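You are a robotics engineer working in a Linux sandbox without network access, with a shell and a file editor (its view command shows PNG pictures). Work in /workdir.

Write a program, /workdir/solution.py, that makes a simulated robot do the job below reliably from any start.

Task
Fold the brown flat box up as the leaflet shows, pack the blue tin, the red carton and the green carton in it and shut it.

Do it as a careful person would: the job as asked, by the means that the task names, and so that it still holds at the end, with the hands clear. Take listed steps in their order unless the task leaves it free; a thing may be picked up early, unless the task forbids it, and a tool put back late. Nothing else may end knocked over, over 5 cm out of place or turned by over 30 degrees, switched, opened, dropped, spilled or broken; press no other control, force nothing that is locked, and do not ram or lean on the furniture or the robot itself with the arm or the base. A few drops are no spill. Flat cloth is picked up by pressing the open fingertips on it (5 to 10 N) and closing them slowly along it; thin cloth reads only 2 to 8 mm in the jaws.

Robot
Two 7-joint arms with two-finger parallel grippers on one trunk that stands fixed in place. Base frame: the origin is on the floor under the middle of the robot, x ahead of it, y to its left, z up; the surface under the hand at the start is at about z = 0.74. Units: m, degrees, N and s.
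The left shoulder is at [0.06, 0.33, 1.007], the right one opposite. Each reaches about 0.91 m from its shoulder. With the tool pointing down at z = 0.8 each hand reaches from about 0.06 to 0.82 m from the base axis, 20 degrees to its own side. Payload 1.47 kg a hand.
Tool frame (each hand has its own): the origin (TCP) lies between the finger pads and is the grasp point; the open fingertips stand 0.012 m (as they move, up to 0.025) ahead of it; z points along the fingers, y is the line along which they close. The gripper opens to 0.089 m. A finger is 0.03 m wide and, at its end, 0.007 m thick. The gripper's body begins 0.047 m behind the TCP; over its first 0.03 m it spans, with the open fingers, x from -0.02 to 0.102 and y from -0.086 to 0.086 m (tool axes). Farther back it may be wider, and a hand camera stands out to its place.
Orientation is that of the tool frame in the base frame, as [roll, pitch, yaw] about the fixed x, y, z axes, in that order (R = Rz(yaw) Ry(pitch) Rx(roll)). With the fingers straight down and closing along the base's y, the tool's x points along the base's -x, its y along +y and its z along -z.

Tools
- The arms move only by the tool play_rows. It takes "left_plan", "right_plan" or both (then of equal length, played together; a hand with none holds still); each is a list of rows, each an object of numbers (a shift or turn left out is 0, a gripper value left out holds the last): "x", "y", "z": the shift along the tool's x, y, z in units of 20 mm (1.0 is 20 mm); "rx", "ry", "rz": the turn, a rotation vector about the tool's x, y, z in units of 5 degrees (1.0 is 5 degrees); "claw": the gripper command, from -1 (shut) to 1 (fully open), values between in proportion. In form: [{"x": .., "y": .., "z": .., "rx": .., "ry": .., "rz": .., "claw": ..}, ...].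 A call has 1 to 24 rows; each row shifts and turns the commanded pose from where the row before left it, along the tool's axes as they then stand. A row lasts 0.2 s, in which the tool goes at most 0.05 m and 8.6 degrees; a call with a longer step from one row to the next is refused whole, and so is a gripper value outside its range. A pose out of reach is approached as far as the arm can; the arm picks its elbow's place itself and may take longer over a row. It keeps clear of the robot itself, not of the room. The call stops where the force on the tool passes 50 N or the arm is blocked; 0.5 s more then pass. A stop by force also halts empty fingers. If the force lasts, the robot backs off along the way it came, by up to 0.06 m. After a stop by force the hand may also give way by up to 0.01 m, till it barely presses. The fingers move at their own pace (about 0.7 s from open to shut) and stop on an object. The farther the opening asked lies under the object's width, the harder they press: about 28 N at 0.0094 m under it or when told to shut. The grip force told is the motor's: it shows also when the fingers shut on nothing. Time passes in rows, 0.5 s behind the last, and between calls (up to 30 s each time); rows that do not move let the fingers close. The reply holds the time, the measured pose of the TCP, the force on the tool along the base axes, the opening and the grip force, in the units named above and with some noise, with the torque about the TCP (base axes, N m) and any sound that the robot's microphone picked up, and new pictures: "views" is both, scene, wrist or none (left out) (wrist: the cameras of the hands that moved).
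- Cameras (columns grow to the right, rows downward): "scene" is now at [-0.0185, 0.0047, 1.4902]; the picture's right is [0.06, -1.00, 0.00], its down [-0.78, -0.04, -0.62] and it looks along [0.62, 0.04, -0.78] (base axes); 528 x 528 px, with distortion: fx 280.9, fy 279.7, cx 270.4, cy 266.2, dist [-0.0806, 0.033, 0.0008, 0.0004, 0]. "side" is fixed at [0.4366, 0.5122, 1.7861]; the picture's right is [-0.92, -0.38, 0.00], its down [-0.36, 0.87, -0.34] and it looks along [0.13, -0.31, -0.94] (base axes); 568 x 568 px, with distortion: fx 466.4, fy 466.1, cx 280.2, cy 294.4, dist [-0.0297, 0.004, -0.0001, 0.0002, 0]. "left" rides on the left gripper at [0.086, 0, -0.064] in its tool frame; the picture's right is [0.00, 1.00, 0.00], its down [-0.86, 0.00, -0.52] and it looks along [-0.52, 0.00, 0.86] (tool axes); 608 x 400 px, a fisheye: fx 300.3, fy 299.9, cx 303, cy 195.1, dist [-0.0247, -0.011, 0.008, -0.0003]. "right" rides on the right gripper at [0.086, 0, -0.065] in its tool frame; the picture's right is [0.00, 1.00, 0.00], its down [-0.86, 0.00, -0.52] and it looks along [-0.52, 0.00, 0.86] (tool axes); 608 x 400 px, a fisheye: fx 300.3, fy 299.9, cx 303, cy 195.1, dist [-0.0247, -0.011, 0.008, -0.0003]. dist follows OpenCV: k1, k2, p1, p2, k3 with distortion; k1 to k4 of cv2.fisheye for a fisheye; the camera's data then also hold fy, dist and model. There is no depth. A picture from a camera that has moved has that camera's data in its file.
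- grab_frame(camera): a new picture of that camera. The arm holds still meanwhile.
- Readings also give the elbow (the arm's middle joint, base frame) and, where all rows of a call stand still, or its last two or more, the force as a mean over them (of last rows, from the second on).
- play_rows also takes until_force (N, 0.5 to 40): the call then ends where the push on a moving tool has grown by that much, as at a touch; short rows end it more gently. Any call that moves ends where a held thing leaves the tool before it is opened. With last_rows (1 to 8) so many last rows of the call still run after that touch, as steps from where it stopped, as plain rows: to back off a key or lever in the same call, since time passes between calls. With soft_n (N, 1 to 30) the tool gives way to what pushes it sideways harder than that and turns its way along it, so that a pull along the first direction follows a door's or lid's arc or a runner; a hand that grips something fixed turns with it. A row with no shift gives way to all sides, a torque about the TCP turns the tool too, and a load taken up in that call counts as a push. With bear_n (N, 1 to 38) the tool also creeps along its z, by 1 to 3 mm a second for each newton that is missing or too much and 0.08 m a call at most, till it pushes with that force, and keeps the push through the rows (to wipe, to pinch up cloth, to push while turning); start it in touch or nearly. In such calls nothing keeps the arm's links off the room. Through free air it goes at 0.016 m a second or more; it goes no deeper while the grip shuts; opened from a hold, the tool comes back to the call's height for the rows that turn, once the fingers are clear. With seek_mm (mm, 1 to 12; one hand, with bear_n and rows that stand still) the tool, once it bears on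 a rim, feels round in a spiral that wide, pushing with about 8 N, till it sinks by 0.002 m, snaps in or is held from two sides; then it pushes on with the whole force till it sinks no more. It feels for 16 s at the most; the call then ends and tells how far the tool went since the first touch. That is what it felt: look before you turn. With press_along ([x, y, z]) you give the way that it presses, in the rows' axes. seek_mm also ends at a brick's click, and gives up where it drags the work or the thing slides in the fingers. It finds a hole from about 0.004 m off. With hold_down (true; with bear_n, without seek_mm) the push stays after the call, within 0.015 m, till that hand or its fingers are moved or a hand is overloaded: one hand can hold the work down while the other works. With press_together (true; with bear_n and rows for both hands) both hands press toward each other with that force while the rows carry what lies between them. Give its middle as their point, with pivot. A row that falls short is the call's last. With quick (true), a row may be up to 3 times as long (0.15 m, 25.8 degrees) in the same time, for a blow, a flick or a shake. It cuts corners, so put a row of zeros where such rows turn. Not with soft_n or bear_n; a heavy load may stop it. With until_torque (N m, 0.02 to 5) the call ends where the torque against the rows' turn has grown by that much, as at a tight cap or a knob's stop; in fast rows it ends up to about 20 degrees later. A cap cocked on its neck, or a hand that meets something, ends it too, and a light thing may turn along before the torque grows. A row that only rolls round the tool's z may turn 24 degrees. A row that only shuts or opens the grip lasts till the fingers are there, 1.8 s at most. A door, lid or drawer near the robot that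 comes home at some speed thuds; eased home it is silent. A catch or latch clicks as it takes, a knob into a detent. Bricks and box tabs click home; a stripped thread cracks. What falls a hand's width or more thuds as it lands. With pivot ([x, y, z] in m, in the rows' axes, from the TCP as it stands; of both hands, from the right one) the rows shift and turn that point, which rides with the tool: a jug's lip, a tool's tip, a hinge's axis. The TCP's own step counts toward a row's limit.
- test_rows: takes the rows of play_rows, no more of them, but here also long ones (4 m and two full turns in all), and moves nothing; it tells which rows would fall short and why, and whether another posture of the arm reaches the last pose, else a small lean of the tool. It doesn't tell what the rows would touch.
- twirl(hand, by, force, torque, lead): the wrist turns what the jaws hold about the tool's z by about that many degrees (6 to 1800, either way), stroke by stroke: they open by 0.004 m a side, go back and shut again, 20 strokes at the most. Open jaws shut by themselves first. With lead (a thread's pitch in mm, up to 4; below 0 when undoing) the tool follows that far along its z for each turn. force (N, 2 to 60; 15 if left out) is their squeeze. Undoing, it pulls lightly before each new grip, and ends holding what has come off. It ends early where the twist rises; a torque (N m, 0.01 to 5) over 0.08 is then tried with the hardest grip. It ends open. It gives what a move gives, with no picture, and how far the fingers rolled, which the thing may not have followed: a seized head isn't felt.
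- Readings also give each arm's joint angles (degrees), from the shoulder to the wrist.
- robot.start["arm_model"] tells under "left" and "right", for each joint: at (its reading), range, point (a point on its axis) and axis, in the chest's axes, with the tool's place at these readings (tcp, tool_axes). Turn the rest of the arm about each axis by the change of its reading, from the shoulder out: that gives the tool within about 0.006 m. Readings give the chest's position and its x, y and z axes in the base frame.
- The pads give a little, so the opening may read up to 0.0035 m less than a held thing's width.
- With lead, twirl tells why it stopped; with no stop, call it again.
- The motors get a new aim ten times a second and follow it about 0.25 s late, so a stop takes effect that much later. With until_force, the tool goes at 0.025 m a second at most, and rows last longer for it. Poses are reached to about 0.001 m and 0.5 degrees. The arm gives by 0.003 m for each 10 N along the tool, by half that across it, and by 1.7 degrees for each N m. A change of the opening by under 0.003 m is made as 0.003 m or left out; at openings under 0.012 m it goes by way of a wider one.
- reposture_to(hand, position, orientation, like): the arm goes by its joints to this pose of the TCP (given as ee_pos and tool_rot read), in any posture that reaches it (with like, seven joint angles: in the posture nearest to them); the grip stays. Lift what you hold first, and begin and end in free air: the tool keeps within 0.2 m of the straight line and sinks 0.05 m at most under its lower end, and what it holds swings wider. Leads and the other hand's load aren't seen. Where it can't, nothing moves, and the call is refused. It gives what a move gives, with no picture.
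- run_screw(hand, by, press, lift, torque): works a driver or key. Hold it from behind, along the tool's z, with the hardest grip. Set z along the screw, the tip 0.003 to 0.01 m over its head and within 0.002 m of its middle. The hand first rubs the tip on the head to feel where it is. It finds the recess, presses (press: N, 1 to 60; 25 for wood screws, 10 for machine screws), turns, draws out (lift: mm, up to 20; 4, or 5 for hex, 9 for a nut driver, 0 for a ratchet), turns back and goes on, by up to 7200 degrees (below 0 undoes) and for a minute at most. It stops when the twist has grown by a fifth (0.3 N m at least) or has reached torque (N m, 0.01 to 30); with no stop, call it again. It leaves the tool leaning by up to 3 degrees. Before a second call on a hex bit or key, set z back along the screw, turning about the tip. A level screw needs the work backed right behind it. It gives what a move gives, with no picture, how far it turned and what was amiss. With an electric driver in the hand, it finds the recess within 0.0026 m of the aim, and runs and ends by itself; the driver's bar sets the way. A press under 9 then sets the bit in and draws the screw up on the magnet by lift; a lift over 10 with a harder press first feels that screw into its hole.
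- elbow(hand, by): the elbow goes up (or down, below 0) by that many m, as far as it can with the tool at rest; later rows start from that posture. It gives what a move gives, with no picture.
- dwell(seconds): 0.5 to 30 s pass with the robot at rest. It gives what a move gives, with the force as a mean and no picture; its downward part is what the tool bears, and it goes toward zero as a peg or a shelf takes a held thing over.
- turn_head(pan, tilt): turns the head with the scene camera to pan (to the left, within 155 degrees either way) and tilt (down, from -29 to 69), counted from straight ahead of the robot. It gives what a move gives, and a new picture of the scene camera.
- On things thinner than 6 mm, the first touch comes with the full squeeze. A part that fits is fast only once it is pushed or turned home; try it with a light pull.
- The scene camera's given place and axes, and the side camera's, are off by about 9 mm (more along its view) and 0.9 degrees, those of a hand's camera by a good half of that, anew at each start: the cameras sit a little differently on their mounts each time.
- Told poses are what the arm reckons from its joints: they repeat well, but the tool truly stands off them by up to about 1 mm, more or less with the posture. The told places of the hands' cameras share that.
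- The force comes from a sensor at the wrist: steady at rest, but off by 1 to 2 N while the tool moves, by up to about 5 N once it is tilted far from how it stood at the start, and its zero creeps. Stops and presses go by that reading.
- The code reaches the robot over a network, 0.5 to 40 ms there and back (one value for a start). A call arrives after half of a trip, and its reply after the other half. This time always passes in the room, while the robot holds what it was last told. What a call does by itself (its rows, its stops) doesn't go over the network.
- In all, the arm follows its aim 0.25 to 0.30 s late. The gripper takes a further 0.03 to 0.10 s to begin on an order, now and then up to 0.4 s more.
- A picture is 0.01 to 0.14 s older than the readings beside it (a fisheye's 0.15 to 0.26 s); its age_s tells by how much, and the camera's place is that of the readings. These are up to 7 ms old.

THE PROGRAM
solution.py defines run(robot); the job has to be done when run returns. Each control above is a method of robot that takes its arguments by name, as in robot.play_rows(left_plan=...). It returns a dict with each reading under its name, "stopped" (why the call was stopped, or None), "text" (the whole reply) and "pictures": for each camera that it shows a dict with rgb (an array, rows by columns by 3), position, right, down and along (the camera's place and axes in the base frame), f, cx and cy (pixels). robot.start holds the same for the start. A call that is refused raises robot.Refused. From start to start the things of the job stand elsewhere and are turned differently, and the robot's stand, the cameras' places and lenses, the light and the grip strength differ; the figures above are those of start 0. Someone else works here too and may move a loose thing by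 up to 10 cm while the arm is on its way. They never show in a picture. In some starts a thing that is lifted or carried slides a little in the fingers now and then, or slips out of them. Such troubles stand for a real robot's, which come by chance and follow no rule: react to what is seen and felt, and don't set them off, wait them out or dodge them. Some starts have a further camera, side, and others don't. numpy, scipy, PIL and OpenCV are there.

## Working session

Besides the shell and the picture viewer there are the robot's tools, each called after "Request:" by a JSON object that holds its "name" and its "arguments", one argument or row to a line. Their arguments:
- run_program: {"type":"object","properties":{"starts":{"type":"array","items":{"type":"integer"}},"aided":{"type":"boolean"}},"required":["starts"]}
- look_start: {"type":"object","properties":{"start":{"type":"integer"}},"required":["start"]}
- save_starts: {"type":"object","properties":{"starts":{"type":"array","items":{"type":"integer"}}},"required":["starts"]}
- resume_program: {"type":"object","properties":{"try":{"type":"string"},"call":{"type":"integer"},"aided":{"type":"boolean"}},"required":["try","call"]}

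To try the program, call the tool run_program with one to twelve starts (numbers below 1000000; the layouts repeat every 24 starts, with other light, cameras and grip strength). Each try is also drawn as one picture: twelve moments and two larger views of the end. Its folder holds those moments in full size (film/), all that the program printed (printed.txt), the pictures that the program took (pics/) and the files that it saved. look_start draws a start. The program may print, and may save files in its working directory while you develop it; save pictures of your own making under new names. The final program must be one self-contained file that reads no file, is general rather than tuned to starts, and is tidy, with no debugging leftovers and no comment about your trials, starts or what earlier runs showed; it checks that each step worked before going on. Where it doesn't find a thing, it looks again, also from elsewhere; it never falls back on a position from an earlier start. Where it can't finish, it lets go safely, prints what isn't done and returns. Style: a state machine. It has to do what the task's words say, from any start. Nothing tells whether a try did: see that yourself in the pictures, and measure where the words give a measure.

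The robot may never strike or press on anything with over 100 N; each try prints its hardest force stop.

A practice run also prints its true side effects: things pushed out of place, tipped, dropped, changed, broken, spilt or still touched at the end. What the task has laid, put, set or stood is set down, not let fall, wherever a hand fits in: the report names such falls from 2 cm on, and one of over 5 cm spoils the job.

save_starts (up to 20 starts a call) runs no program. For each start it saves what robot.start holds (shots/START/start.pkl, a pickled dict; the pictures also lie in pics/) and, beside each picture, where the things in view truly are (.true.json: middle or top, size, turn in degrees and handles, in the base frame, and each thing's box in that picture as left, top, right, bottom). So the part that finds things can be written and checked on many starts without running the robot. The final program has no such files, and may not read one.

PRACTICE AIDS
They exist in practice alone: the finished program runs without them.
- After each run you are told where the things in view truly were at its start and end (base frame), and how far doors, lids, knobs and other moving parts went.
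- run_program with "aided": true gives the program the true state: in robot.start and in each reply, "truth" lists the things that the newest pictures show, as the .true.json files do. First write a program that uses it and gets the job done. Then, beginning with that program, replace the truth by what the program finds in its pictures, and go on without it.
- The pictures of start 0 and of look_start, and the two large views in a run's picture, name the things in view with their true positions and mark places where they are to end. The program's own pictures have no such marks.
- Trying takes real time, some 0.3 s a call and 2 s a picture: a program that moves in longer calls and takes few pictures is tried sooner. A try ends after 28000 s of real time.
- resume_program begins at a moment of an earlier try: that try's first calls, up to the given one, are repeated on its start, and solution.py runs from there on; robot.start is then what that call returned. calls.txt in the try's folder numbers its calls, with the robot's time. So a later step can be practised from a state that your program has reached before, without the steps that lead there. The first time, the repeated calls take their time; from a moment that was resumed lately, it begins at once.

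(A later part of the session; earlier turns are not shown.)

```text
truly, parts that move: brown flat box left side turns from 90 (shut) to 0 (open) degrees: 0 at the start, 0 to 135 on the way, 89.5 at the end; brown flat box front wall turns from 90 (shut) to 0 (open) degrees: -0 at the start, -0 to 91.7 on the way, 89.5 at the end; brown flat box back wall turns from 90 (shut) to 0 (open) degrees: -0 at the start, -0.7 to 90.5 on the way, 87.5 at the end; brown flat box left front ear turns from 90 (shut) to 0 (open) degrees: -0 at the start, -1.5 to 139.5 on the way, 89.6 at the end; brown flat box left back ear turns from 90 (shut) to 0 (open) degrees: 0 at the start, -1.5 to 154.6 on the way, 89.5 at the end; brown flat box wall top turns from 90 (shut) to 0 (open) degrees: -0 at the start, -0.7 to 80.8 on the way, 80 at the end; brown flat box inner wall turns from 90 (shut) to 0 (open) degrees: 0 at the start, -0.4 to 123.7 on the way, 99 at the end; brown flat box right side turns from 90 (shut) to 0 (open) degrees: 0 at the start, 0 to 133.6 on the way, 89.7 at the end

start 45: the program ran to its end; ended at 704 s after 341 calls; force stops 0; side effects: none; picture: runs/053_start45/film.png
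truly, at the start (base frame, m): brown flat box middle [0.442, 0.202, 0.741], turned -20.0 degrees; blue tin middle [0.3, -0.191, 0.755], turned -84.0 degrees; brown flat box inside top [0.442, 0.204, 0.743], turned -20.0 degrees; red carton middle [0.383, -0.185, 0.756], turned -89.0 degrees; green carton middle [0.461, -0.179, 0.755], turned -89.0 degrees; yellow towel middle [0.659, -0.218, 0.741], its own corners [[0.792, -0.355, 0.742], [0.796, -0.094, 0.741], [0.533, -0.087, 0.741], [0.53, -0.348, 0.741]], 100% lying open; thumb nut middle [0.545, -0.392, 0.748], turned 90.0 degrees; thumb nut middle [0.603, -0.392, 0.748], turned 90.0 degrees; brown flat box front wall middle [0.405, 0.103, 0.741], turned to -0.0 degrees (shut 90.0, open 0.0); thumb nut middle [0.661, -0.392, 0.748], turned 90.0 degrees; brown flat box left side middle [0.324, 0.246, 0.741], turned to 0.0 degrees (shut 90.0, open 0.0); brown flat box wall top middle [0.395, 0.077, 0.741], turned to -0.0 degrees (shut 90.0, open 0.0); brown flat box back wall middle [0.478, 0.301, 0.741], turned to -0.0 degrees (shut 90.0, open 0.0); bearing cap middle [0.565, -0.439, 0.746], turned -90.0 degrees; goods board middle [0.377, -0.185, 0.743], turned -86.0 degrees; brown flat box left front ear middle [0.286, 0.145, 0.741], turned to -0.0 degrees (shut 90.0, open 0.0)
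truly, at the end (base frame, m): brown flat box middle [0.406, 0.179, 0.741], turned -9.0 degrees; blue tin middle [0.413, 0.22, 0.752], turned 171.0 degrees; brown flat box inside top [0.406, 0.181, 0.743], turned -9.0 degrees; red carton middle [0.366, 0.155, 0.753], turned 171.0 degrees; green carton middle [0.455, 0.141, 0.752], turned 171.0 degrees; brown flat box left back ear middle [0.344, 0.268, 0.766], turned to 90.2 degrees (shut 90.0, open 0.0); brown flat box back wall middle [0.418, 0.261, 0.766], turned to 87.6 degrees (shut 90.0, open 0.0); brown flat box lid middle [0.407, 0.186, 0.788], turned to 93.2 degrees (shut 90.0, open 0.0); brown flat box left lid wing middle [0.312, 0.198, 0.77], turned to 94.7 degrees (shut 90.0, open 0.0); brown flat box left side middle [0.305, 0.195, 0.766], turned to 89.5 degrees (shut 90.0, open 0.0); goods board middle [0.377, -0.185, 0.743], turned -86.0 degrees; brown flat box wall top middle [0.393, 0.102, 0.79], turned to 81.3 degrees (shut 90.0, open 0.0); brown flat box left front ear middle [0.322, 0.113, 0.766], turned to 89.6 degrees (shut 90.0, open 0.0); brown flat box right lid wing middle [0.502, 0.169, 0.77], turned to 91.1 degrees (shut 90.0, open 0.0); brown flat box lid flap middle [0.395, 0.11, 0.768], turned to 86.5 degrees (shut 90.0, open 0.0); thumb nut middle [0.545, -0.392, 0.748], turned 90.0 degrees
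truly, parts that move: brown flat box front wall turns from 90 (shut) to 0 (open) degrees: -0 at the start, -0 to 91.1 on the way, 89.5 at the end; brown flat box left side turns from 90 (shut) to 0 (open) degrees: 0 at the start, 0 to 133.6 on the way, 89.5 at the end; brown flat box wall top turns from 90 (shut) to 0 (open) degrees: -0 at the start, -0.2 to 82.2 on the way, 81.3 at the end; brown flat box back wall turns from 90 (shut) to 0 (open) degrees: -0 at the start, -0.9 to 90.6 on the way, 87.6 at the end; brown flat box left front ear turns from 90 (shut) to 0 (open) degrees: -0 at the start, -0 to 140.3 on the way, 89.6 at the end; brown flat box left back ear turns from 90 (shut) to 0 (open) degrees: 0 at the start, -0.1 to 157.6 on the way, 90.2 at the end; brown flat box left lid wing turns from 90 (shut) to 0 (open) degrees: 0 at the start, -0.1 to 162 on the way, 94.7 at the end; brown flat box lid turns from 90 (shut) to 0 (open) degrees: 0 at the start, -0.4 to 93.2 on the way, 93.2 at the end

start 46: the program ran to its end; ended at 718 s after 352 calls; force stops 0; side effects: none; picture: runs/053_start46/film.png
truly, at the start (base frame, m): brown flat box middle [0.435, 0.167, 0.741], turned -16.0 degrees; blue tin middle [0.459, -0.171, 0.755], turned 100.0 degrees; brown flat box inside top [0.435, 0.169, 0.743], turned -16.0 degrees; red carton middle [0.376, -0.183, 0.756], turned 95.0 degrees; green carton middle [0.299, -0.194, 0.755], turned 95.0 degrees; goods board middle [0.382, -0.182, 0.743], turned 98.0 degrees; brown flat box back wall middle [0.463, 0.269, 0.741], turned to -0.0 degrees (shut 90.0, open 0.0); brown flat box left side middle [0.314, 0.201, 0.741], turned to 0.0 degrees (shut 90.0, open 0.0); brown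 flat box left back ear middle [0.342, 0.302, 0.741], turned to 0.0 degrees (shut 90.0, open 0.0); brown flat box front wall middle [0.406, 0.066, 0.741], turned to -0.0 degrees (shut 90.0, open 0.0); brown flat box right side middle [0.556, 0.134, 0.741], turned to 0.0 degrees (shut 90.0, open 0.0); thumb nut middle [0.545, -0.442, 0.748], turned 90.0 degrees; brown flat box wall top middle [0.399, 0.039, 0.741], turned to -0.0 degrees (shut 90.0, open 0.0); yellow towel middle [0.659, -0.268, 0.741], its own corners [[0.793, -0.405, 0.742], [0.796, -0.144, 0.741], [0.533, -0.137, 0.741], [0.53, -0.398, 0.741]], 100% lying open; brown flat box left front ear middle [0.285, 0.098, 0.741], turned to -0.0 degrees (shut 90.0, open 0.0); brown flat box right back ear middle [0.584, 0.235, 0.741], turned to 0.0 degrees (shut 90.0, open 0.0)
truly, at the end (base frame, m): brown flat box middle [0.47, 0.105, 0.741], turned 6.0 degrees; blue tin middle [0.467, 0.145, 0.752], turned 5.0 degrees; brown flat box inside top [0.469, 0.107, 0.743], turned 6.0 degrees; red carton middle [0.438, 0.072, 0.753], turned 6.0 degrees; green carton middle [0.529, 0.08, 0.752], turned 6.0 degrees; brown flat box left back ear middle [0.387, 0.174, 0.766], turned to 91.1 degrees (shut 90.0, open 0.0); brown flat box back wall middle [0.46, 0.187, 0.766], turned to 87.6 degrees (shut 90.0, open 0.0); goods board middle [0.382, -0.182, 0.743], turned 98.0 degrees; brown flat box lid middle [0.469, 0.112, 0.788], turned to 93.6 degrees (shut 90.0, open 0.0); brown flat box left lid wing middle [0.374, 0.099, 0.769], turned to 93.0 degrees (shut 90.0, open 0.0); brown flat box left side middle [0.369, 0.094, 0.766], turned to 89.6 degrees (shut 90.0, open 0.0); thumb nut middle [0.545, -0.442,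 0.748], turned 90.0 degrees
truly, parts that move: brown flat box back wall turns from 90 (shut) to 0 (open) degrees: -0 at the start, -0.6 to 90.6 on the way, 87.6 at the end; brown flat box left side turns from 90 (shut) to 0 (open) degrees: 0 at the start, 0 to 134.6 on the way, 89.6 at the end; brown flat box left back ear turns from 90 (shut) to 0 (open) degrees: 0 at the start, -0.7 to 160.3 on the way, 91.1 at the end; brown flat box front wall turns from 90 (shut) to 0 (open) degrees: -0 at the start, -0 to 90.6 on the way, 89.5 at the end; brown flat box right side turns from 90 (shut) to 0 (open) degrees: 0 at the start, 0 to 134.9 on the way, 89.6 at the end; brown flat box wall top turns from 90 (shut) to 0 (open) degrees: -0 at the start, -1.4 to 81.7 on the way, 81 at the end; brown flat box left front ear turns from 90 (shut) to 0 (open) degrees: -0 at the start, -0.7 to 139.8 on the way, 89.6 at the end; brown flat box right back ear turns from 90 (shut) to 0 (open) degrees: 0 at the start, -1.2 to 161.8 on the way, 90.9 at the end

start 47: the program ran to its end; ended at 706 s after 349 calls; force stops 0; side effects: none; picture: runs/053_start47/film.png
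truly, at the start (base frame, m): brown flat box middle [0.379, 0.11, 0.741], turned -16.0 degrees; blue tin middle [0.366, -0.283, 0.755], turned -5.0 degrees; brown flat box inside top [0.379, 0.111, 0.743], turned -16.0 degrees; red carton middle [0.376, -0.2, 0.756], turned -10.0 degrees; green carton middle [0.386, -0.122, 0.755], turned -10.0 degrees; goods board middle [0.376, -0.206, 0.743], turned -7.0 degrees; brown flat box front wall middle [0.35, 0.008, 0.741], turned to -0.0 degrees (shut 90.0, open 0.0); brown flat box back wall middle [0.407, 0.211, 0.741], turned to -0.0 degrees (shut 90.0, open 0.0); brown flat box right side middle [0.5, 0.076, 0.741], turned to 0.0 degrees (shut 90.0, open 0.0); brown flat box inner wall middle [0.336, -0.045, 0.741], turned to -0.0 degrees (shut 90.0, open 0.0); brown flat box left side middle [0.258, 0.143, 0.741], turned to 0.0 degrees (shut 90.0, open 0.0); brown flat box wall top middle [0.343, -0.019, 0.741], turned to -0.0 degrees (shut 90.0, open 0.0); brown flat box right front ear middle [0.471, -0.028, 0.741], turned to -0.0 degrees (shut 90.0, open 0.0); brown flat box left front ear middle [0.229, 0.04, 0.741], turned to -0.0 degrees (shut 90.0, open 0.0); brown flat box right back ear middle [0.528, 0.177, 0.741], turned to 0.0 degrees (shut 90.0, open 0.0); brown flat box left back ear middle [0.286, 0.245, 0.741], turned to 0.0 degrees (shut 90.0, open 0.0)
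truly, at the end (base frame, m): brown flat box middle [0.412, 0.116, 0.741], turned -9.0 degrees; blue tin middle [0.421, 0.155, 0.752], turned -8.0 degrees; red carton middle [0.373, 0.09, 0.753], turned -8.0 degrees; green carton middle [0.462, 0.076, 0.752], turned -9.0 degrees; brown flat box left back ear middle [0.35, 0.204, 0.766], turned to 90.0 degrees (shut 90.0, open 0.0); brown flat box back wall middle [0.425, 0.197, 0.766], turned to 87.5 degrees (shut 90.0, open 0.0); goods board middle [0.376, -0.206, 0.743], turned -7.0 degrees; brown flat box lid middle [0.413, 0.123, 0.788], turned to 93.3 degrees (shut 90.0, open 0.0); brown flat box left lid wing middle [0.318, 0.134, 0.77], turned to 92.3 degrees (shut 90.0, open 0.0); brown flat box left side middle [0.312, 0.131, 0.766], turned to 89.6 degrees (shut 90.0, open 0.0); brown flat box right back ear middle [0.498, 0.182, 0.766], turned to 90.0 degrees (shut 90.0, open 0.0); thumb nut middle [0.545, -0.442, 0.748], turned 90.0 degrees
truly, parts that move: brown flat box front wall turns from 90 (shut) to 0 (open) degrees: -0 at the start, -0 to 91.7 on the way, 89.5 at the end; brown flat box back wall turns from 90 (shut) to 0 (open) degrees: -0 at the start, -1 to 90.6 on the way, 87.5 at the end; brown flat box right side turns from 90 (shut) to 0 (open) degrees: 0 at the start, 0 to 134.8 on the way, 89.5 at the end; brown flat box inner wall turns from 90 (shut) to 0 (open) degrees: -0 at the start, -0.6 to 123.6 on the way, 97.9 at the end; brown flat box left side turns from 90 (shut) to 0 (open) degrees: 0 at the start, 0 to 134.2 on the way, 89.6 at the end; brown flat box wall top turns from 90 (shut) to 0 (open) degrees: -0 at the start, -0.6 to 82 on the way, 81.2 at the end; brown flat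 box right front ear turns from 90 (shut) to 0 (open) degrees: -0 at the start, -1 to 140.4 on the way, 89.6 at the end; brown flat box left front ear turns from 90 (shut) to 0 (open) degrees: -0 at the start, -0.1 to 139 on the way, 89.6 at the end

start 24: the program ran to its end; ended at 899 s after 444 calls; force stops 0; side effects: none; picture: runs/053_start24/film.png
truly, at the start (base frame, m): brown flat box middle [0.608, 0.269, 0.741], turned 26.0 degrees; blue tin middle [0.591, -0.067, 0.755], turned 179.0 degrees; brown flat box inside top [0.607, 0.271, 0.743], turned 26.0 degrees; red carton middle [0.587, -0.15, 0.756], turned 174.0 degrees; green carton middle [0.583, -0.228, 0.755], turned 174.0 degrees; goods board middle [0.587, -0.144, 0.743], turned 177.0 degrees; thumb nut middle [0.745, -0.342, 0.748], turned 90.0 degrees; brown flat box left back ear middle [0.449, 0.309, 0.741], turned to 0.0 degrees (shut 90.0, open 0.0); bearing cap middle [0.765, -0.389, 0.746], turned -90.0 degrees; thumb nut middle [0.803, -0.342, 0.748], turned 90.0 degrees; brown flat box left side middle [0.495, 0.214, 0.741], turned to 0.0 degrees (shut 90.0, open 0.0); double bearing middle [0.765, -0.437, 0.75], turned -90.0 degrees; brown flat box left lid wing middle [0.412, 0.407, 0.741], turned to 0.0 degrees (shut 90.0, open 0.0); yellow towel middle [0.859, -0.168, 0.741], its own corners [[0.992, -0.304, 0.742], [0.996, -0.044, 0.741], [0.733, -0.037, 0.741], [0.729, -0.297, 0.741]], 100% lying open; thumb nut middle [0.861, -0.342, 0.748], turned 90.0 degrees; brown flat box left front ear middle [0.542, 0.118, 0.741], turned to -0.0 degrees (shut 90.0, open 0.0)
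truly, at the end (base frame, m): brown flat box middle [0.55, 0.129, 0.741], turned 2.0 degrees; blue tin middle [0.55, 0.17, 0.752], turned -178.0 degrees; brown flat box inside top [0.55, 0.131, 0.743], turned 2.0 degrees; red carton middle [0.517, 0.098, 0.753], turned -178.0 degrees; green carton middle [0.605, 0.102, 0.752], turned -178.0 degrees; brown flat box left back ear middle [0.473, 0.204, 0.766], turned to 91.2 degrees (shut 90.0, open 0.0); brown flat box left lid wing middle [0.454, 0.13, 0.77], turned to 92.8 degrees (shut 90.0, open 0.0); brown flat box left side middle [0.449, 0.125, 0.766], turned to 89.6 degrees (shut 90.0, open 0.0); brown flat box back wall middle [0.547, 0.212, 0.766], turned to 87.6 degrees (shut 90.0, open 0.0); brown flat box lid middle [0.55, 0.136, 0.789], turned to 93.1 degrees (shut 90.0, open 0.0)
truly, parts that move: brown flat box left back ear turns from 90 (shut) to 0 (open) degrees: 0 at the start, -0.9 to 159.7 on the way, 91.2 at the end; brown flat box left side turns from 90 (shut) to 0 (open) degrees: 0 at the start, 0 to 134.7 on the way, 89.6 at the end; brown flat box left lid wing turns from 90 (shut) to 0 (open) degrees: 0 at the start, 0 to 158.9 on the way, 92.8 at the end; brown flat box left front ear turns from 90 (shut) to 0 (open) degrees: -0 at the start, -1 to 140.1 on the way, 89.6 at the end; brown flat box lid turns from 90 (shut) to 0 (open) degrees: -0 at the start, -0.2 to 93.1 on the way, 93.1 at the end; brown flat box back wall turns from 90 (shut) to 0 (open) degrees: -0 at the start, -0.8 to 90.6 on the way, 87.6 at the end; brown flat box lid flap turns from 90 (shut) to 0 (open) degrees: 0 at the start, -9.8 to 124.7 on the way, 86.6 at the end; brown flat box right back ear turns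 from 90 (shut) to 0 (open) degrees: 0 at the start, -0.1 to 163.6 on the way, 91 at the end
Trouble in 'fold the near side': the near side was not felt
Trouble in 'pack the blue tin': stopped in row 7 (right hand): the held thing left the tool; the commanded pose is now the measured one

start 26: the program ran to its end; ended at 725 s after 355 calls; force stops 0; side effects: none; picture: runs/053_start26/film.png
truly, at the start (base frame, m): brown flat box middle [0.583, 0.199, 0.741], turned 29.0 degrees; blue tin middle [0.584, -0.07, 0.755], turned -163.0 degrees; brown flat box inside top [0.582, 0.201, 0.743], turned 29.0 degrees; red carton middle [0.605, -0.151, 0.756], turned -168.0 degrees; green carton middle [0.625, -0.227, 0.755], turned -168.0 degrees; brown flat box left back ear middle [0.422, 0.231, 0.741], turned to 0.0 degrees (shut 90.0, open 0.0); brown flat box left lid wing middle [0.381, 0.327, 0.741], turned to 0.0 degrees (shut 90.0, open 0.0); brown flat box left side middle [0.473, 0.139, 0.741], turned to 0.0 degrees (shut 90.0, open 0.0); brown flat box back wall middle [0.532, 0.292, 0.741], turned to -0.0 degrees (shut 90.0, open 0.0); brown flat box lid middle [0.484, 0.38, 0.741], turned to -0.0 degrees (shut 90.0, open 0.0); brown flat box lid flap middle [0.437, 0.464, 0.741], turned to 0.0 degrees (shut 90.0, open 0.0); brown flat box left front ear middle [0.524, 0.045, 0.741], turned to -0.0 degrees (shut 90.0, open 0.0); goods board middle [0.604, -0.145, 0.743], turned -165.0 degrees; brown flat box right back ear middle [0.642, 0.352, 0.741], turned to 0.0 degrees (shut 90.0, open 0.0); brown flat box front wall middle [0.634, 0.107, 0.741], turned to -0.0 degrees (shut 90.0, open 0.0); brown flat box right lid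 wing middle [0.583, 0.438, 0.741], turned to 0.0 degrees (shut 90.0, open 0.0)
truly, at the end (base frame, m): brown flat box middle [0.549, 0.119, 0.741], turned 3.0 degrees; blue tin middle [0.548, 0.158, 0.752], turned -177.0 degrees; brown flat box inside top [0.549, 0.121, 0.743], turned 3.0 degrees; red carton middle [0.515, 0.086, 0.753], turned -177.0 degrees; green carton middle [0.606, 0.092, 0.752], turned -177.0 degrees; brown flat box left back ear middle [0.47, 0.192, 0.766], turned to 91.5 degrees (shut 90.0, open 0.0); brown flat box left lid wing middle [0.453, 0.118, 0.77], turned to 93.7 degrees (shut 90.0, open 0.0); brown flat box back wall middle [0.544, 0.201, 0.766], turned to 87.6 degrees (shut 90.0, open 0.0); brown flat box left side middle [0.447, 0.114, 0.766], turned to 89.6 degrees (shut 90.0, open 0.0)
truly, parts that move: brown flat box left back ear turns from 90 (shut) to 0 (open) degrees: 0 at the start, -2.9 to 159.2 on the way, 91.5 at the end; brown flat box left lid wing turns from 90 (shut) to 0 (open) degrees: 0 at the start, 0 to 160.3 on the way, 93.7 at the end; brown flat box left side turns from 90 (shut) to 0 (open) degrees: 0 at the start, 0 to 135.9 on the way, 89.6 at the end; brown flat box back wall turns from 90 (shut) to 0 (open) degrees: -0 at the start, -0.6 to 90.7 on the way, 87.6 at the end; brown flat box lid turns from 90 (shut) to 0 (open) degrees: -0 at the start, -0.2 to 92.9 on the way, 92.9 at the end; brown flat box lid flap turns from 90 (shut) to 0 (open) degrees: 0 at the start, -11.1 to 124.4 on the way, 86.8 at the end; brown flat box left front ear turns from 90 (shut) to 0 (open) degrees: -0 at the start, -3 to 140 on the way, 89.6 at the end; brown flat box right back ear turns from 90 (shut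) to 0 (open) degrees: 0 at the start, -0.5 to 162.6 on the way, 91.4 at the end

start 28: the program ran to its end; ended at 725 s after 357 calls; force stops 0; side effects: none; picture: runs/053_start28/film.png
truly, at the start (base frame, m): brown flat box middle [0.396, 0.151, 0.741], turned 17.0 degrees; blue tin middle [0.239, -0.181, 0.755], turned -89.0 degrees; brown flat box inside top [0.395, 0.153, 0.743], turned 17.0 degrees; red carton middle [0.323, -0.182, 0.756], turned -94.0 degrees; green carton middle [0.401, -0.183, 0.755], turned -94.0 degrees; brown flat box back wall middle [0.364, 0.252, 0.741], turned to -0.0 degrees (shut 90.0, open 0.0); brown flat box right side middle [0.516, 0.189, 0.741], turned to 0.0 degrees (shut 90.0, open 0.0); brown flat box right back ear middle [0.484, 0.289, 0.741], turned to 0.0 degrees (shut 90.0, open 0.0); brown flat box front wall middle [0.427, 0.05, 0.741], turned to -0.0 degrees (shut 90.0, open 0.0); goods board middle [0.317, -0.182, 0.743], turned -91.0 degrees; brown flat box right front ear middle [0.548, 0.086, 0.741], turned to -0.0 degrees (shut 90.0, open 0.0); brown flat box left side middle [0.276, 0.114, 0.741], turned to 0.0 degrees (shut 90.0, open 0.0); brown flat box wall top middle [0.436, 0.024, 0.741], turned to -0.0 degrees (shut 90.0, open 0.0); brown flat box left back ear middle [0.245, 0.214, 0.741], turned to 0.0 degrees (shut 90.0, open 0.0); brown flat box lid middle [0.334, 0.348, 0.741], turned to 0.0 degrees (shut 90.0, open 0.0); brown flat box inner wall middle [0.444, -0.001, 0.741], turned to 0.0 degrees (shut 90.0, open 0.0)
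truly, at the end (base frame, m): brown flat box middle [0.453, 0.14, 0.741], turned 13.0 degrees; blue tin middle [0.444, 0.178, 0.752], turned -168.0 degrees; brown flat box inside top [0.452, 0.141, 0.743], turned 13.0 degrees; red carton middle [0.424, 0.102, 0.753], turned -167.0 degrees; green carton middle [0.513, 0.12, 0.752], turned -168.0 degrees; brown flat box left back ear middle [0.363, 0.2, 0.766], turned to 90.2 degrees (shut 90.0, open 0.0); brown flat box back wall middle [0.435, 0.22, 0.766], turned to 87.5 degrees (shut 90.0, open 0.0); brown flat box lid middle [0.451, 0.146, 0.788], turned to 93.5 degrees (shut 90.0, open 0.0); thumb nut middle [0.495, -0.392, 0.748], turned 90.0 degrees; goods board middle [0.317, -0.182, 0.743], turned -91.0 degrees; brown flat box left lid wing middle [0.358, 0.123, 0.77], turned to 91.2 degrees (shut 90.0, open 0.0); brown flat box left side middle [0.353, 0.117, 0.766], turned to 89.5 degrees (shut 90.0, open 0.0); bearing cap middle [0.515, -0.439, 0.746], turned -90.0 degrees; thumb nut middle [0.553, -0.392, 0.748], turned 90.0 degrees; double bearing middle [0.515, -0.487, 0.75], turned -90.0 degrees; brown flat box right lid wing middle [0.547, 0.165, 0.77], turned to 89.5 degrees (shut 90.0, open 0.0)
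truly, parts that move: brown flat box back wall turns from 90 (shut) to 0 (open) degrees: -0 at the start, -1 to 90.6 on the way, 87.5 at the end; brown flat box right side turns from 90 (shut) to 0 (open) degrees: 0 at the start, 0 to 134.7 on the way, 89.6 at the end; brown flat box right back ear turns from 90 (shut) to 0 (open) degrees: 0 at the start, -0.9 to 162.4 on the way, 90.1 at the end; brown flat box front wall turns from 90 (shut) to 0 (open) degrees: -0 at the start, -0 to 90.7 on the way, 89.5 at the end; brown flat box right front ear turns from 90 (shut) to 0 (open) degrees: -0 at the start, -0.9 to 138.6 on the way, 89.6 at the end; brown flat box left side turns from 90 (shut) to 0 (open) degrees: 0 at the start, 0 to 134.8 on the way, 89.5 at the end; brown flat box wall top turns from 90 (shut) to 0 (open) degrees: -0 at the start, -1.1 to 82.9 on the way, 82.2 at the end; brown flat box left back ear turns from 90 (shut) to 0 (open) degrees: 0 at the start, -1 to 158.1 on the way, 90.2 at the end

start 30: the program ran to its end; ended at 704 s after 346 calls; force stops 0; side effects: none; picture: runs/053_start30/film.png
truly, at the start (base frame, m): brown flat box middle [0.378, 0.166, 0.741], turned -34.0 degrees; blue tin middle [0.255, -0.134, 0.755], turned -89.0 degrees; brown flat box inside top [0.379, 0.168, 0.743], turned -34.0 degrees; red carton middle [0.339, -0.135, 0.756], turned -94.0 degrees; green carton middle [0.417, -0.135, 0.755], turned -94.0 degrees; brown flat box back wall middle [0.437, 0.254, 0.741], turned to -0.0 degrees (shut 90.0, open 0.0); brown flat box lid middle [0.493, 0.338, 0.741], turned to 0.0 degrees (shut 90.0, open 0.0); brown flat box right back ear middle [0.541, 0.184, 0.741], turned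 to 0.0 degrees (shut 90.0, open 0.0); brown flat box right lid wing middle [0.591, 0.276, 0.741], turned to 0.0 degrees (shut 90.0, open 0.0); brown flat box left back ear middle [0.332, 0.324, 0.741], turned to 0.0 degrees (shut 90.0, open 0.0); brown flat box left lid wing middle [0.399, 0.405, 0.741], turned to 0.0 degrees (shut 90.0, open 0.0); brown flat box right side middle [0.483, 0.096, 0.741], turned to 0.0 degrees (shut 90.0, open 0.0); brown flat box lid flap middle [0.546, 0.418, 0.741], turned to 0.0 degrees (shut 90.0, open 0.0); box leaflet middle [0.725, 0.225, 0.873], turned -96.0 degrees; brown flat box left side middle [0.274, 0.236, 0.741], turned to 0.0 degrees (shut 90.0, open 0.0); brown flat box front wall middle [0.319, 0.078, 0.741], turned to -0.0 degrees (shut 90.0, open 0.0)
truly, at the end (base frame, m): brown flat box middle [0.437, 0.098, 0.741], turned 0.0 degrees; blue tin middle [0.437, 0.14, 0.752], turned -180.0 degrees; brown flat box inside top [0.437, 0.1, 0.743], turned 0.0 degrees; red carton middle [0.401, 0.067, 0.753], turned -179.0 degrees; green carton middle [0.492, 0.066, 0.752], turned -180.0 degrees; brown flat box left back ear middle [0.363, 0.177, 0.766], turned to 89.5 degrees (shut 90.0, open 0.0); brown flat box back wall middle [0.437, 0.181, 0.766], turned to 87.5 degrees (shut 90.0, open 0.0); thumb nut middle [0.495, -0.392, 0.748], turned 90.0 degrees; brown flat box lid middle [0.437, 0.105, 0.788], turned to 93.4 degrees (shut 90.0, open 0.0); brown flat box left lid wing middle [0.341, 0.102, 0.77], turned to 92.1 degrees (shut 90.0, open 0.0); bearing cap middle [0.515, -0.439, 0.746], turned -90.0 degrees; goods board middle [0.333, -0.135, 0.743], turned -91.0 degrees; brown flat box left side middle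 [0.335, 0.098, 0.766], turned to 89.5 degrees (shut 90.0, open 0.0); brown flat box right back ear middle [0.512, 0.176, 0.766], turned to 89.8 degrees (shut 90.0, open 0.0); thumb nut middle [0.553, -0.392, 0.748], turned 90.0 degrees; double bearing middle [0.515, -0.487, 0.75], turned -90.0 degrees
truly, parts that move: brown flat box back wall turns from 90 (shut) to 0 (open) degrees: -0 at the start, -0.8 to 90.6 on the way, 87.5 at the end; brown flat box lid turns from 90 (shut) to 0 (open) degrees: 0 at the start, -0.3 to 93.4 on the way, 93.4 at the end; brown flat box right back ear turns from 90 (shut) to 0 (open) degrees: 0 at the start, -0.1 to 159.3 on the way, 89.8 at the end; brown flat box right lid wing turns from 90 (shut) to 0 (open) degrees: 0 at the start, -1 to 152 on the way, 88.8 at the end; brown flat box left back ear turns from 90 (shut) to 0 (open) degrees: 0 at the start, -0.1 to 156 on the way, 89.5 at the end; brown flat box left lid wing turns from 90 (shut) to 0 (open) degrees: 0 at the start, 0 to 157.8 on the way, 92.1 at the end; brown flat box right side turns from 90 (shut) to 0 (open) degrees: 0 at the start, 0 to 134.1 on the way, 89.6 at the end; brown flat box lid flap turns from 90 (shut) to 0 (open) degrees: 0 at the start, -9.5 to 124.1 on the way, 86.3 at the end

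start 33: the program ran to its end; ended at 699 s after 341 calls; force stops 0; side effects: none; picture: runs/053_start33/film.png
truly, at the start (base frame, m): brown flat box middle [0.358, 0.163, 0.741], turned -20.0 degrees; blue tin middle [0.256, -0.159, 0.755], turned -106.0 degrees; brown flat box inside top [0.358, 0.165, 0.743], turned -20.0 degrees; red carton middle [0.336, -0.185, 0.756], turned -111.0 degrees; green carton middle [0.411, -0.209, 0.755], turned -111.0 degrees; brown flat box back wall middle [0.394, 0.263, 0.741], turned to -0.0 degrees (shut 90.0, open 0.0); goods board middle [0.331, -0.183, 0.743], turned -108.0 degrees; brown flat box right back ear middle [0.511, 0.219, 0.741], turned to 0.0 degrees (shut 90.0, open 0.0); brown flat box right side middle [0.476, 0.12, 0.741], turned to 0.0 degrees (shut 90.0, open 0.0); brown flat box lid middle [0.428, 0.357, 0.741], turned to 0.0 degrees (shut 90.0, open 0.0); brown flat box right lid wing middle [0.538, 0.32, 0.741], turned to 0.0 degrees (shut 90.0, open 0.0); brown flat box front wall middle [0.321, 0.064, 0.741], turned to -0.0 degrees (shut 90.0, open 0.0); brown flat box left back ear middle [0.276, 0.305, 0.741], turned to 0.0 degrees (shut 90.0, open 0.0); brown flat box left side middle [0.239, 0.206, 0.741], turned to 0.0 degrees (shut 90.0, open 0.0); brown flat box right front ear middle [0.439, 0.019, 0.741], turned to -0.0 degrees (shut 90.0, open 0.0); brown flat box wall top middle [0.312, 0.038, 0.741], turned to -0.0 degrees (shut 90.0, open 0.0)
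truly, at the end (base frame, m): brown flat box middle [0.43, 0.07, 0.741], turned -3.0 degrees; blue tin middle [0.433, 0.108, 0.752], turned 177.0 degrees; brown flat box inside top [0.43, 0.072, 0.743], turned -3.0 degrees; red carton middle [0.394, 0.04, 0.753], turned 178.0 degrees; green carton middle [0.481, 0.038, 0.752], turned 178.0 degrees; brown flat box left back ear middle [0.358, 0.15, 0.766], turned to 92.2 degrees (shut 90.0, open 0.0); goods board middle [0.331, -0.183, 0.743], turned -108.0 degrees; thumb nut middle [0.495, -0.442, 0.748], turned 90.0 degrees; brown flat box back wall middle [0.433, 0.153, 0.766], turned to 87.7 degrees (shut 90.0, open 0.0); brown flat box lid middle [0.43, 0.077, 0.789], turned to 93.0 degrees (shut 90.0, open 0.0); brown flat box left lid wing middle [0.334, 0.078, 0.77], turned to 93.6 degrees (shut 90.0, open 0.0); bearing cap middle [0.515, -0.489, 0.746], turned -90.0 degrees; thumb nut middle [0.553, -0.442, 0.748], turned 90.0 degrees; brown flat box right back ear middle [0.508, 0.144, 0.766], turned to 92.0 degrees (shut 90.0, open 0.0); brown flat box left side middle [0.328, 0.075, 0.766], turned to 89.6 degrees (shut 90.0, open 0.0)
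truly, parts that move: brown flat box back wall turns from 90 (shut) to 0 (open) degrees: -0 at the start, -1.2 to 90.6 on the way, 87.7 at the end; brown flat box right back ear turns from 90 (shut) to 0 (open) degrees: 0 at the start, -0.6 to 162.6 on the way, 92 at the end; brown flat box right side turns from 90 (shut) to 0 (open) degrees: 0 at the start, 0 to 134.5 on the way, 89.6 at the end; brown flat box lid turns from 90 (shut) to 0 (open) degrees: 0 at the start, -0.3 to 93 on the way, 93 at the end; brown flat box right lid wing turns from 90 (shut) to 0 (open) degrees: 0 at the start, -0.7 to 153.6 on the way, 89.7 at the end; brown flat box front wall turns from 90 (shut) to 0 (open) degrees: -0 at the start, -0 to 92.6 on the way, 89.4 at the end; brown flat box left back ear turns from 90 (shut) to 0 (open) degrees: 0 at the start, -0.3 to 161.3 on the way, 92.2 at the end; brown flat box left side turns from 90 (shut) to 0 (open) degrees: 0 at the start, 0 to 134.3 on the way, 89.6 at the end

start 36: the program ran to its end; ended at 908 s after 442 calls; force stops 0; side effects: none; picture: runs/053_start36/film.png
truly, at the start (base frame, m): brown flat box middle [0.351, 0.159, 0.741], turned -5.0 degrees; blue tin middle [0.26, -0.167, 0.755], turned -73.0 degrees; brown flat box inside top [0.351, 0.16, 0.743], turned -5.0 degrees; red carton middle [0.341, -0.145, 0.756], turned -78.0 degrees; green carton middle [0.416, -0.125, 0.755], turned -78.0 degrees; yellow towel middle [0.609, -0.218, 0.741], its own corners [[0.742, -0.355, 0.742], [0.746, -0.094, 0.741], [0.483, -0.087, 0.741], [0.48, -0.348, 0.741]], 100% lying open; thumb nut middle [0.611, -0.392, 0.748], turned 90.0 degrees; thumb nut middle [0.553, -0.392, 0.748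], turned 90.0 degrees; thumb nut middle [0.669, -0.392, 0.748], turned 90.0 degrees; thumb nut middle [0.495, -0.392, 0.748], turned 90.0 degrees; double bearing middle [0.615, -0.439, 0.75], turned -90.0 degrees; bearing cap middle [0.515, -0.439, 0.746], turned -90.0 degrees; lower bearing middle [0.615, -0.487, 0.752], turned -90.0 degrees; double bearing middle [0.515, -0.487, 0.75], turned -90.0 degrees; tie bar middle [0.691, -0.485, 0.752], turned -90.0 degrees; brown flat box right side middle [0.476, 0.148, 0.741], turned to 0.0 degrees (shut 90.0, open 0.0)
truly, at the end (base frame, m): brown flat box middle [0.408, 0.118, 0.741], turned -5.0 degrees; blue tin middle [0.412, 0.16, 0.752], turned 174.0 degrees; brown flat box inside top [0.408, 0.119, 0.743], turned -5.0 degrees; red carton middle [0.369, 0.091, 0.753], turned 174.0 degrees; green carton middle [0.458, 0.082, 0.752], turned 174.0 degrees; brown flat box left back ear middle [0.341, 0.203, 0.766], turned to 89.5 degrees (shut 90.0, open 0.0); brown flat box back wall middle [0.415, 0.2, 0.766], turned to 87.5 degrees (shut 90.0, open 0.0); thumb nut middle [0.495, -0.392, 0.748], turned 90.0 degrees; brown flat box lid middle [0.408, 0.125, 0.786], turned to 94.9 degrees (shut 90.0, open 0.0); brown flat box left lid wing middle [0.313, 0.131, 0.768], turned to 92.9 degrees (shut 90.0, open 0.0); brown flat box left side middle [0.307, 0.127, 0.766], turned to 89.6 degrees (shut 90.0, open 0.0); brown flat box right back ear middle [0.489, 0.189, 0.766], turned to 89.4 degrees (shut 90.0, open 0.0); goods board middle [0.335, -0.147, 0.743], turned -75.0 degrees; bearing cap middle [0.515, -0.439, 0.746], turned -90.0 degrees; thumb nut middle [0.553, -0.392, 0.748], turned 90.0 degrees; double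 bearing middle [0.515, -0.487, 0.75], turned -90.0 degrees
truly, parts that move: brown flat box right side turns from 90 (shut) to 0 (open) degrees: 0 at the start, 0 to 134 on the way, 89.6 at the end; brown flat box back wall turns from 90 (shut) to 0 (open) degrees: -0 at the start, -0.6 to 90.6 on the way, 87.5 at the end; brown flat box lid turns from 90 (shut) to 0 (open) degrees: 0 at the start, -0.3 to 94.9 on the way, 94.9 at the end; brown flat box left lid wing turns from 90 (shut) to 0 (open) degrees: 0 at the start, -0.1 to 159.9 on the way, 92.9 at the end; brown flat box left back ear turns from 90 (shut) to 0 (open) degrees: 0 at the start, -0.2 to 156.5 on the way, 89.5 at the end; brown flat box right lid wing turns from 90 (shut) to 0 (open) degrees: 0 at the start, -0.5 to 156.1 on the way, 91.1 at the end; brown flat box right back ear turns from 90 (shut) to 0 (open) degrees: 0 at the start, -0.1 to 159.4 on the way, 89.4 at the end; brown flat box lid flap turns from 90 (shut) to 0 (open) degrees: 0 at the start, -12.6 to 124.8 on the way, 84.8 at the end
Trouble in 'fold the near side': the near side was not felt
Trouble in 'shut the lid': the box has been moved
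```

```bash
cd /workdir; python3 - <<'E'
import glob
from PIL import Image, ImageDraw
S=[42,43,44,45,46,47,24,26,28,30,33,36]
W,H=456,300; im=Image.new('RGB',(W*3,H*4))
for i,s in enumerate(S):
    f=sorted(glob.glob(f'runs/053_start{s}/pics/*_left.png'))[-1]
    t=Image.open(f).convert('RGB').resize((W,H)); ImageDraw.Draw(t).text((5,5),str(s),fill='yellow'); im.paste(t,(i%3*W,i//3*H))
im.save('dev/ends053.png')
W=340; im=Image.new('RGB',(W*4,W*3))
for i,s in enumerate(S):
    f=sorted(glob.glob(f'runs/053_start{s}/film/*.png'))[-1]
    t=Image.open(f).convert('RGB'); w,h=t.size; t=t.crop((w*.12,h*.1,w*.88,h*.75)).resize((W,W)); ImageDraw.Draw(t).text((5,5),str(s),fill='yellow'); im.paste(t,(i%4*W,i//4*W))
im.save('dev/scene053.png')
E
head -c 2500 runs/053_start36/calls.txt; ls runs/053_start36 runs/053_start36/pics | head -100
```

```text
1 5.4 s play_rows
2 7.4 s play_rows
3 8.6 s reposture_to
4 12.9 s reposture_to
5 14.1 s turn_head
6 15.1 s dwell
7 15.1 s grab_frame
8 19.0 s play_rows
9 20.0 s dwell
10 20.0 s grab_frame
11 20.0 s grab_frame
12 26.2 s play_rows
13 27.8 s play_rows
14 28.8 s dwell
15 28.8 s grab_frame
16 28.9 s grab_frame
17 31.6 s play_rows
18 33.0 s play_rows
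19 34.4 s play_rows
20 35.8 s play_rows
21 37.1 s play_rows
22 38.9 s play_rows
23 39.9 s dwell
24 39.9 s grab_frame
25 41.7 s play_rows
26 43.9 s play_rows
27 45.6 s play_rows
28 47.0 s play_rows
29 48.1 s play_rows
30 48.9 s play_rows
31 53.5 s play_rows
32 55.0 s dwell
33 56.5 s play_rows
34 58.0 s dwell
35 59.2 s play_rows
36 60.4 s play_rows
37 64.7 s play_rows
38 66.7 s play_rows
39 73.2 s dwell
40 74.5 s play_rows
41 75.9 s play_rows
42 77.2 s play_rows
43 78.5 s play_rows
44 83.9 s play_rows
45 85.9 s play_rows
46 86.6 s reposture_to
47 88.1 s reposture_to
48 89.2 s dwell
49 89.2 s grab_frame
50 92.2 s play_rows
51 93.2 s dwell
52 93.2 s grab_frame
53 93.3 s grab_frame
54 98.6 s play_rows
55 100.2 s play_rows
56 101.2 s dwell
57 101.2 s grab_frame
58 101.3 s grab_frame
59 106.8 s play_rows
60 108.4 s play_rows
61 109.2 s reposture_to
62 110.7 s reposture_to
63 115.4 s play_rows
64 117.0 s play_rows
65 118.4 s play_rows
66 119.8 s play_rows
67 125.1 s play_rows
68 127.5 s play_rows
69 128.5 s dwell
70 128.5 s grab_frame
71 129.9 s play_rows
72 131.1 s play_rows
73 135.3 s play_rows
74 137.2 s play_rows
75 143.7 s dwell
76 145.1 s play_rows
77 147.7 s play_rows
78 151.5 s play_rows
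79 155.0 s play_rows
80 156.2 s play_rows
81 158.3 s play_rows
82 159.5 s play_rows
83 164.9 s play_rows
84 166.0 s play_rows
85 167.6 s play_rows
86 168.9 s play_rows
87 170.3 s play_rows
88 171.7 s play_rows
89 173.0 s play_rows
90 178.4 s play_rows
91 179.9 s play_rows
92 180.9 s dwell
93 180.9 s grab_frame
94 182.6 s play_rows
95 184.8 s play_rows
96 186.5 s play_rows
97 187.9 s play_rows
98 188.8 s play_rows
99 193.4 s play_rows
100 194.9 s dwell
101 196.5 s play_rows
102 198.0 s dwell
103 199.1 s play_rows
104 200.3 s play_rows
105 204.4 s play_rows
106 207.2 s play_rows
107 213.7 s dwell
108 215.1 s play_rows
109 220.5 s play_rows
110 223.5 s play_rows
111 225.0 s dwell
112 226.4 s play_rows
113 227.9 s dwell
114 230.7 s play_rows
115 236.2 s dwell
116 237.7 s play_rows
117 241.8 s play_rows
118 243.3 s dwell
119 244.7 s play_rows
120 246.2 s dwell
121 249.0 s play_rows
122 254.5 s dwell
123 256.2 s play_rows
124 258.2 s playruns/053_start36:
calls.txt
film
film.png
pics
printed.txt
solution.py

runs/053_start36/pics:
000_left.json
000_left.png
000_right.json
000_right.png
000_scene.json
000_scene.png
000_side.json
000_side.png
007_scene.json
007_scene.png
009_scene.json
009_scene.png
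012_left.json
012_left.png
013_right.json
013_right.png
018_left.json
018_left.png
019_right.json
019_right.png
029_right.json
029_right.png
063_scene.json
063_scene.png
066_left.json
066_left.png
067_right.json
067_right.png
072_left.json
072_left.png
073_right.json
073_right.png
088_right.json
088_right.png
117_left.json
117_left.png
157_right.json
157_right.png
203_right.json
203_right.png
254_left.json
254_left.png
276_left.json
276_left.png
288_left.json
288_left.png
335_left.json
335_left.png
341_right.json
341_right.png
348_right.json
348_right.png
352_left.json
352_left.png
359_right.json
359_right.png
363_right.json
363_right.png
370_right.json
370_right.png
374_left.json
374_left.png
381_right.json
381_right.png
385_right.json
385_right.png
391_right.json
391_right.png
395_left.json
395_left.png
402_right.json
402_right.png
406_left.json
406_left.png
433_left.json
433_left.png
443_scene.json
443_scene.png
446_left.json
446_left.png
447_right.json
447_right.png
451_left.json
451_left.png
452_right.json
452_right.png
460_left.json
460_left.png
487_left.json
487_left.png
```

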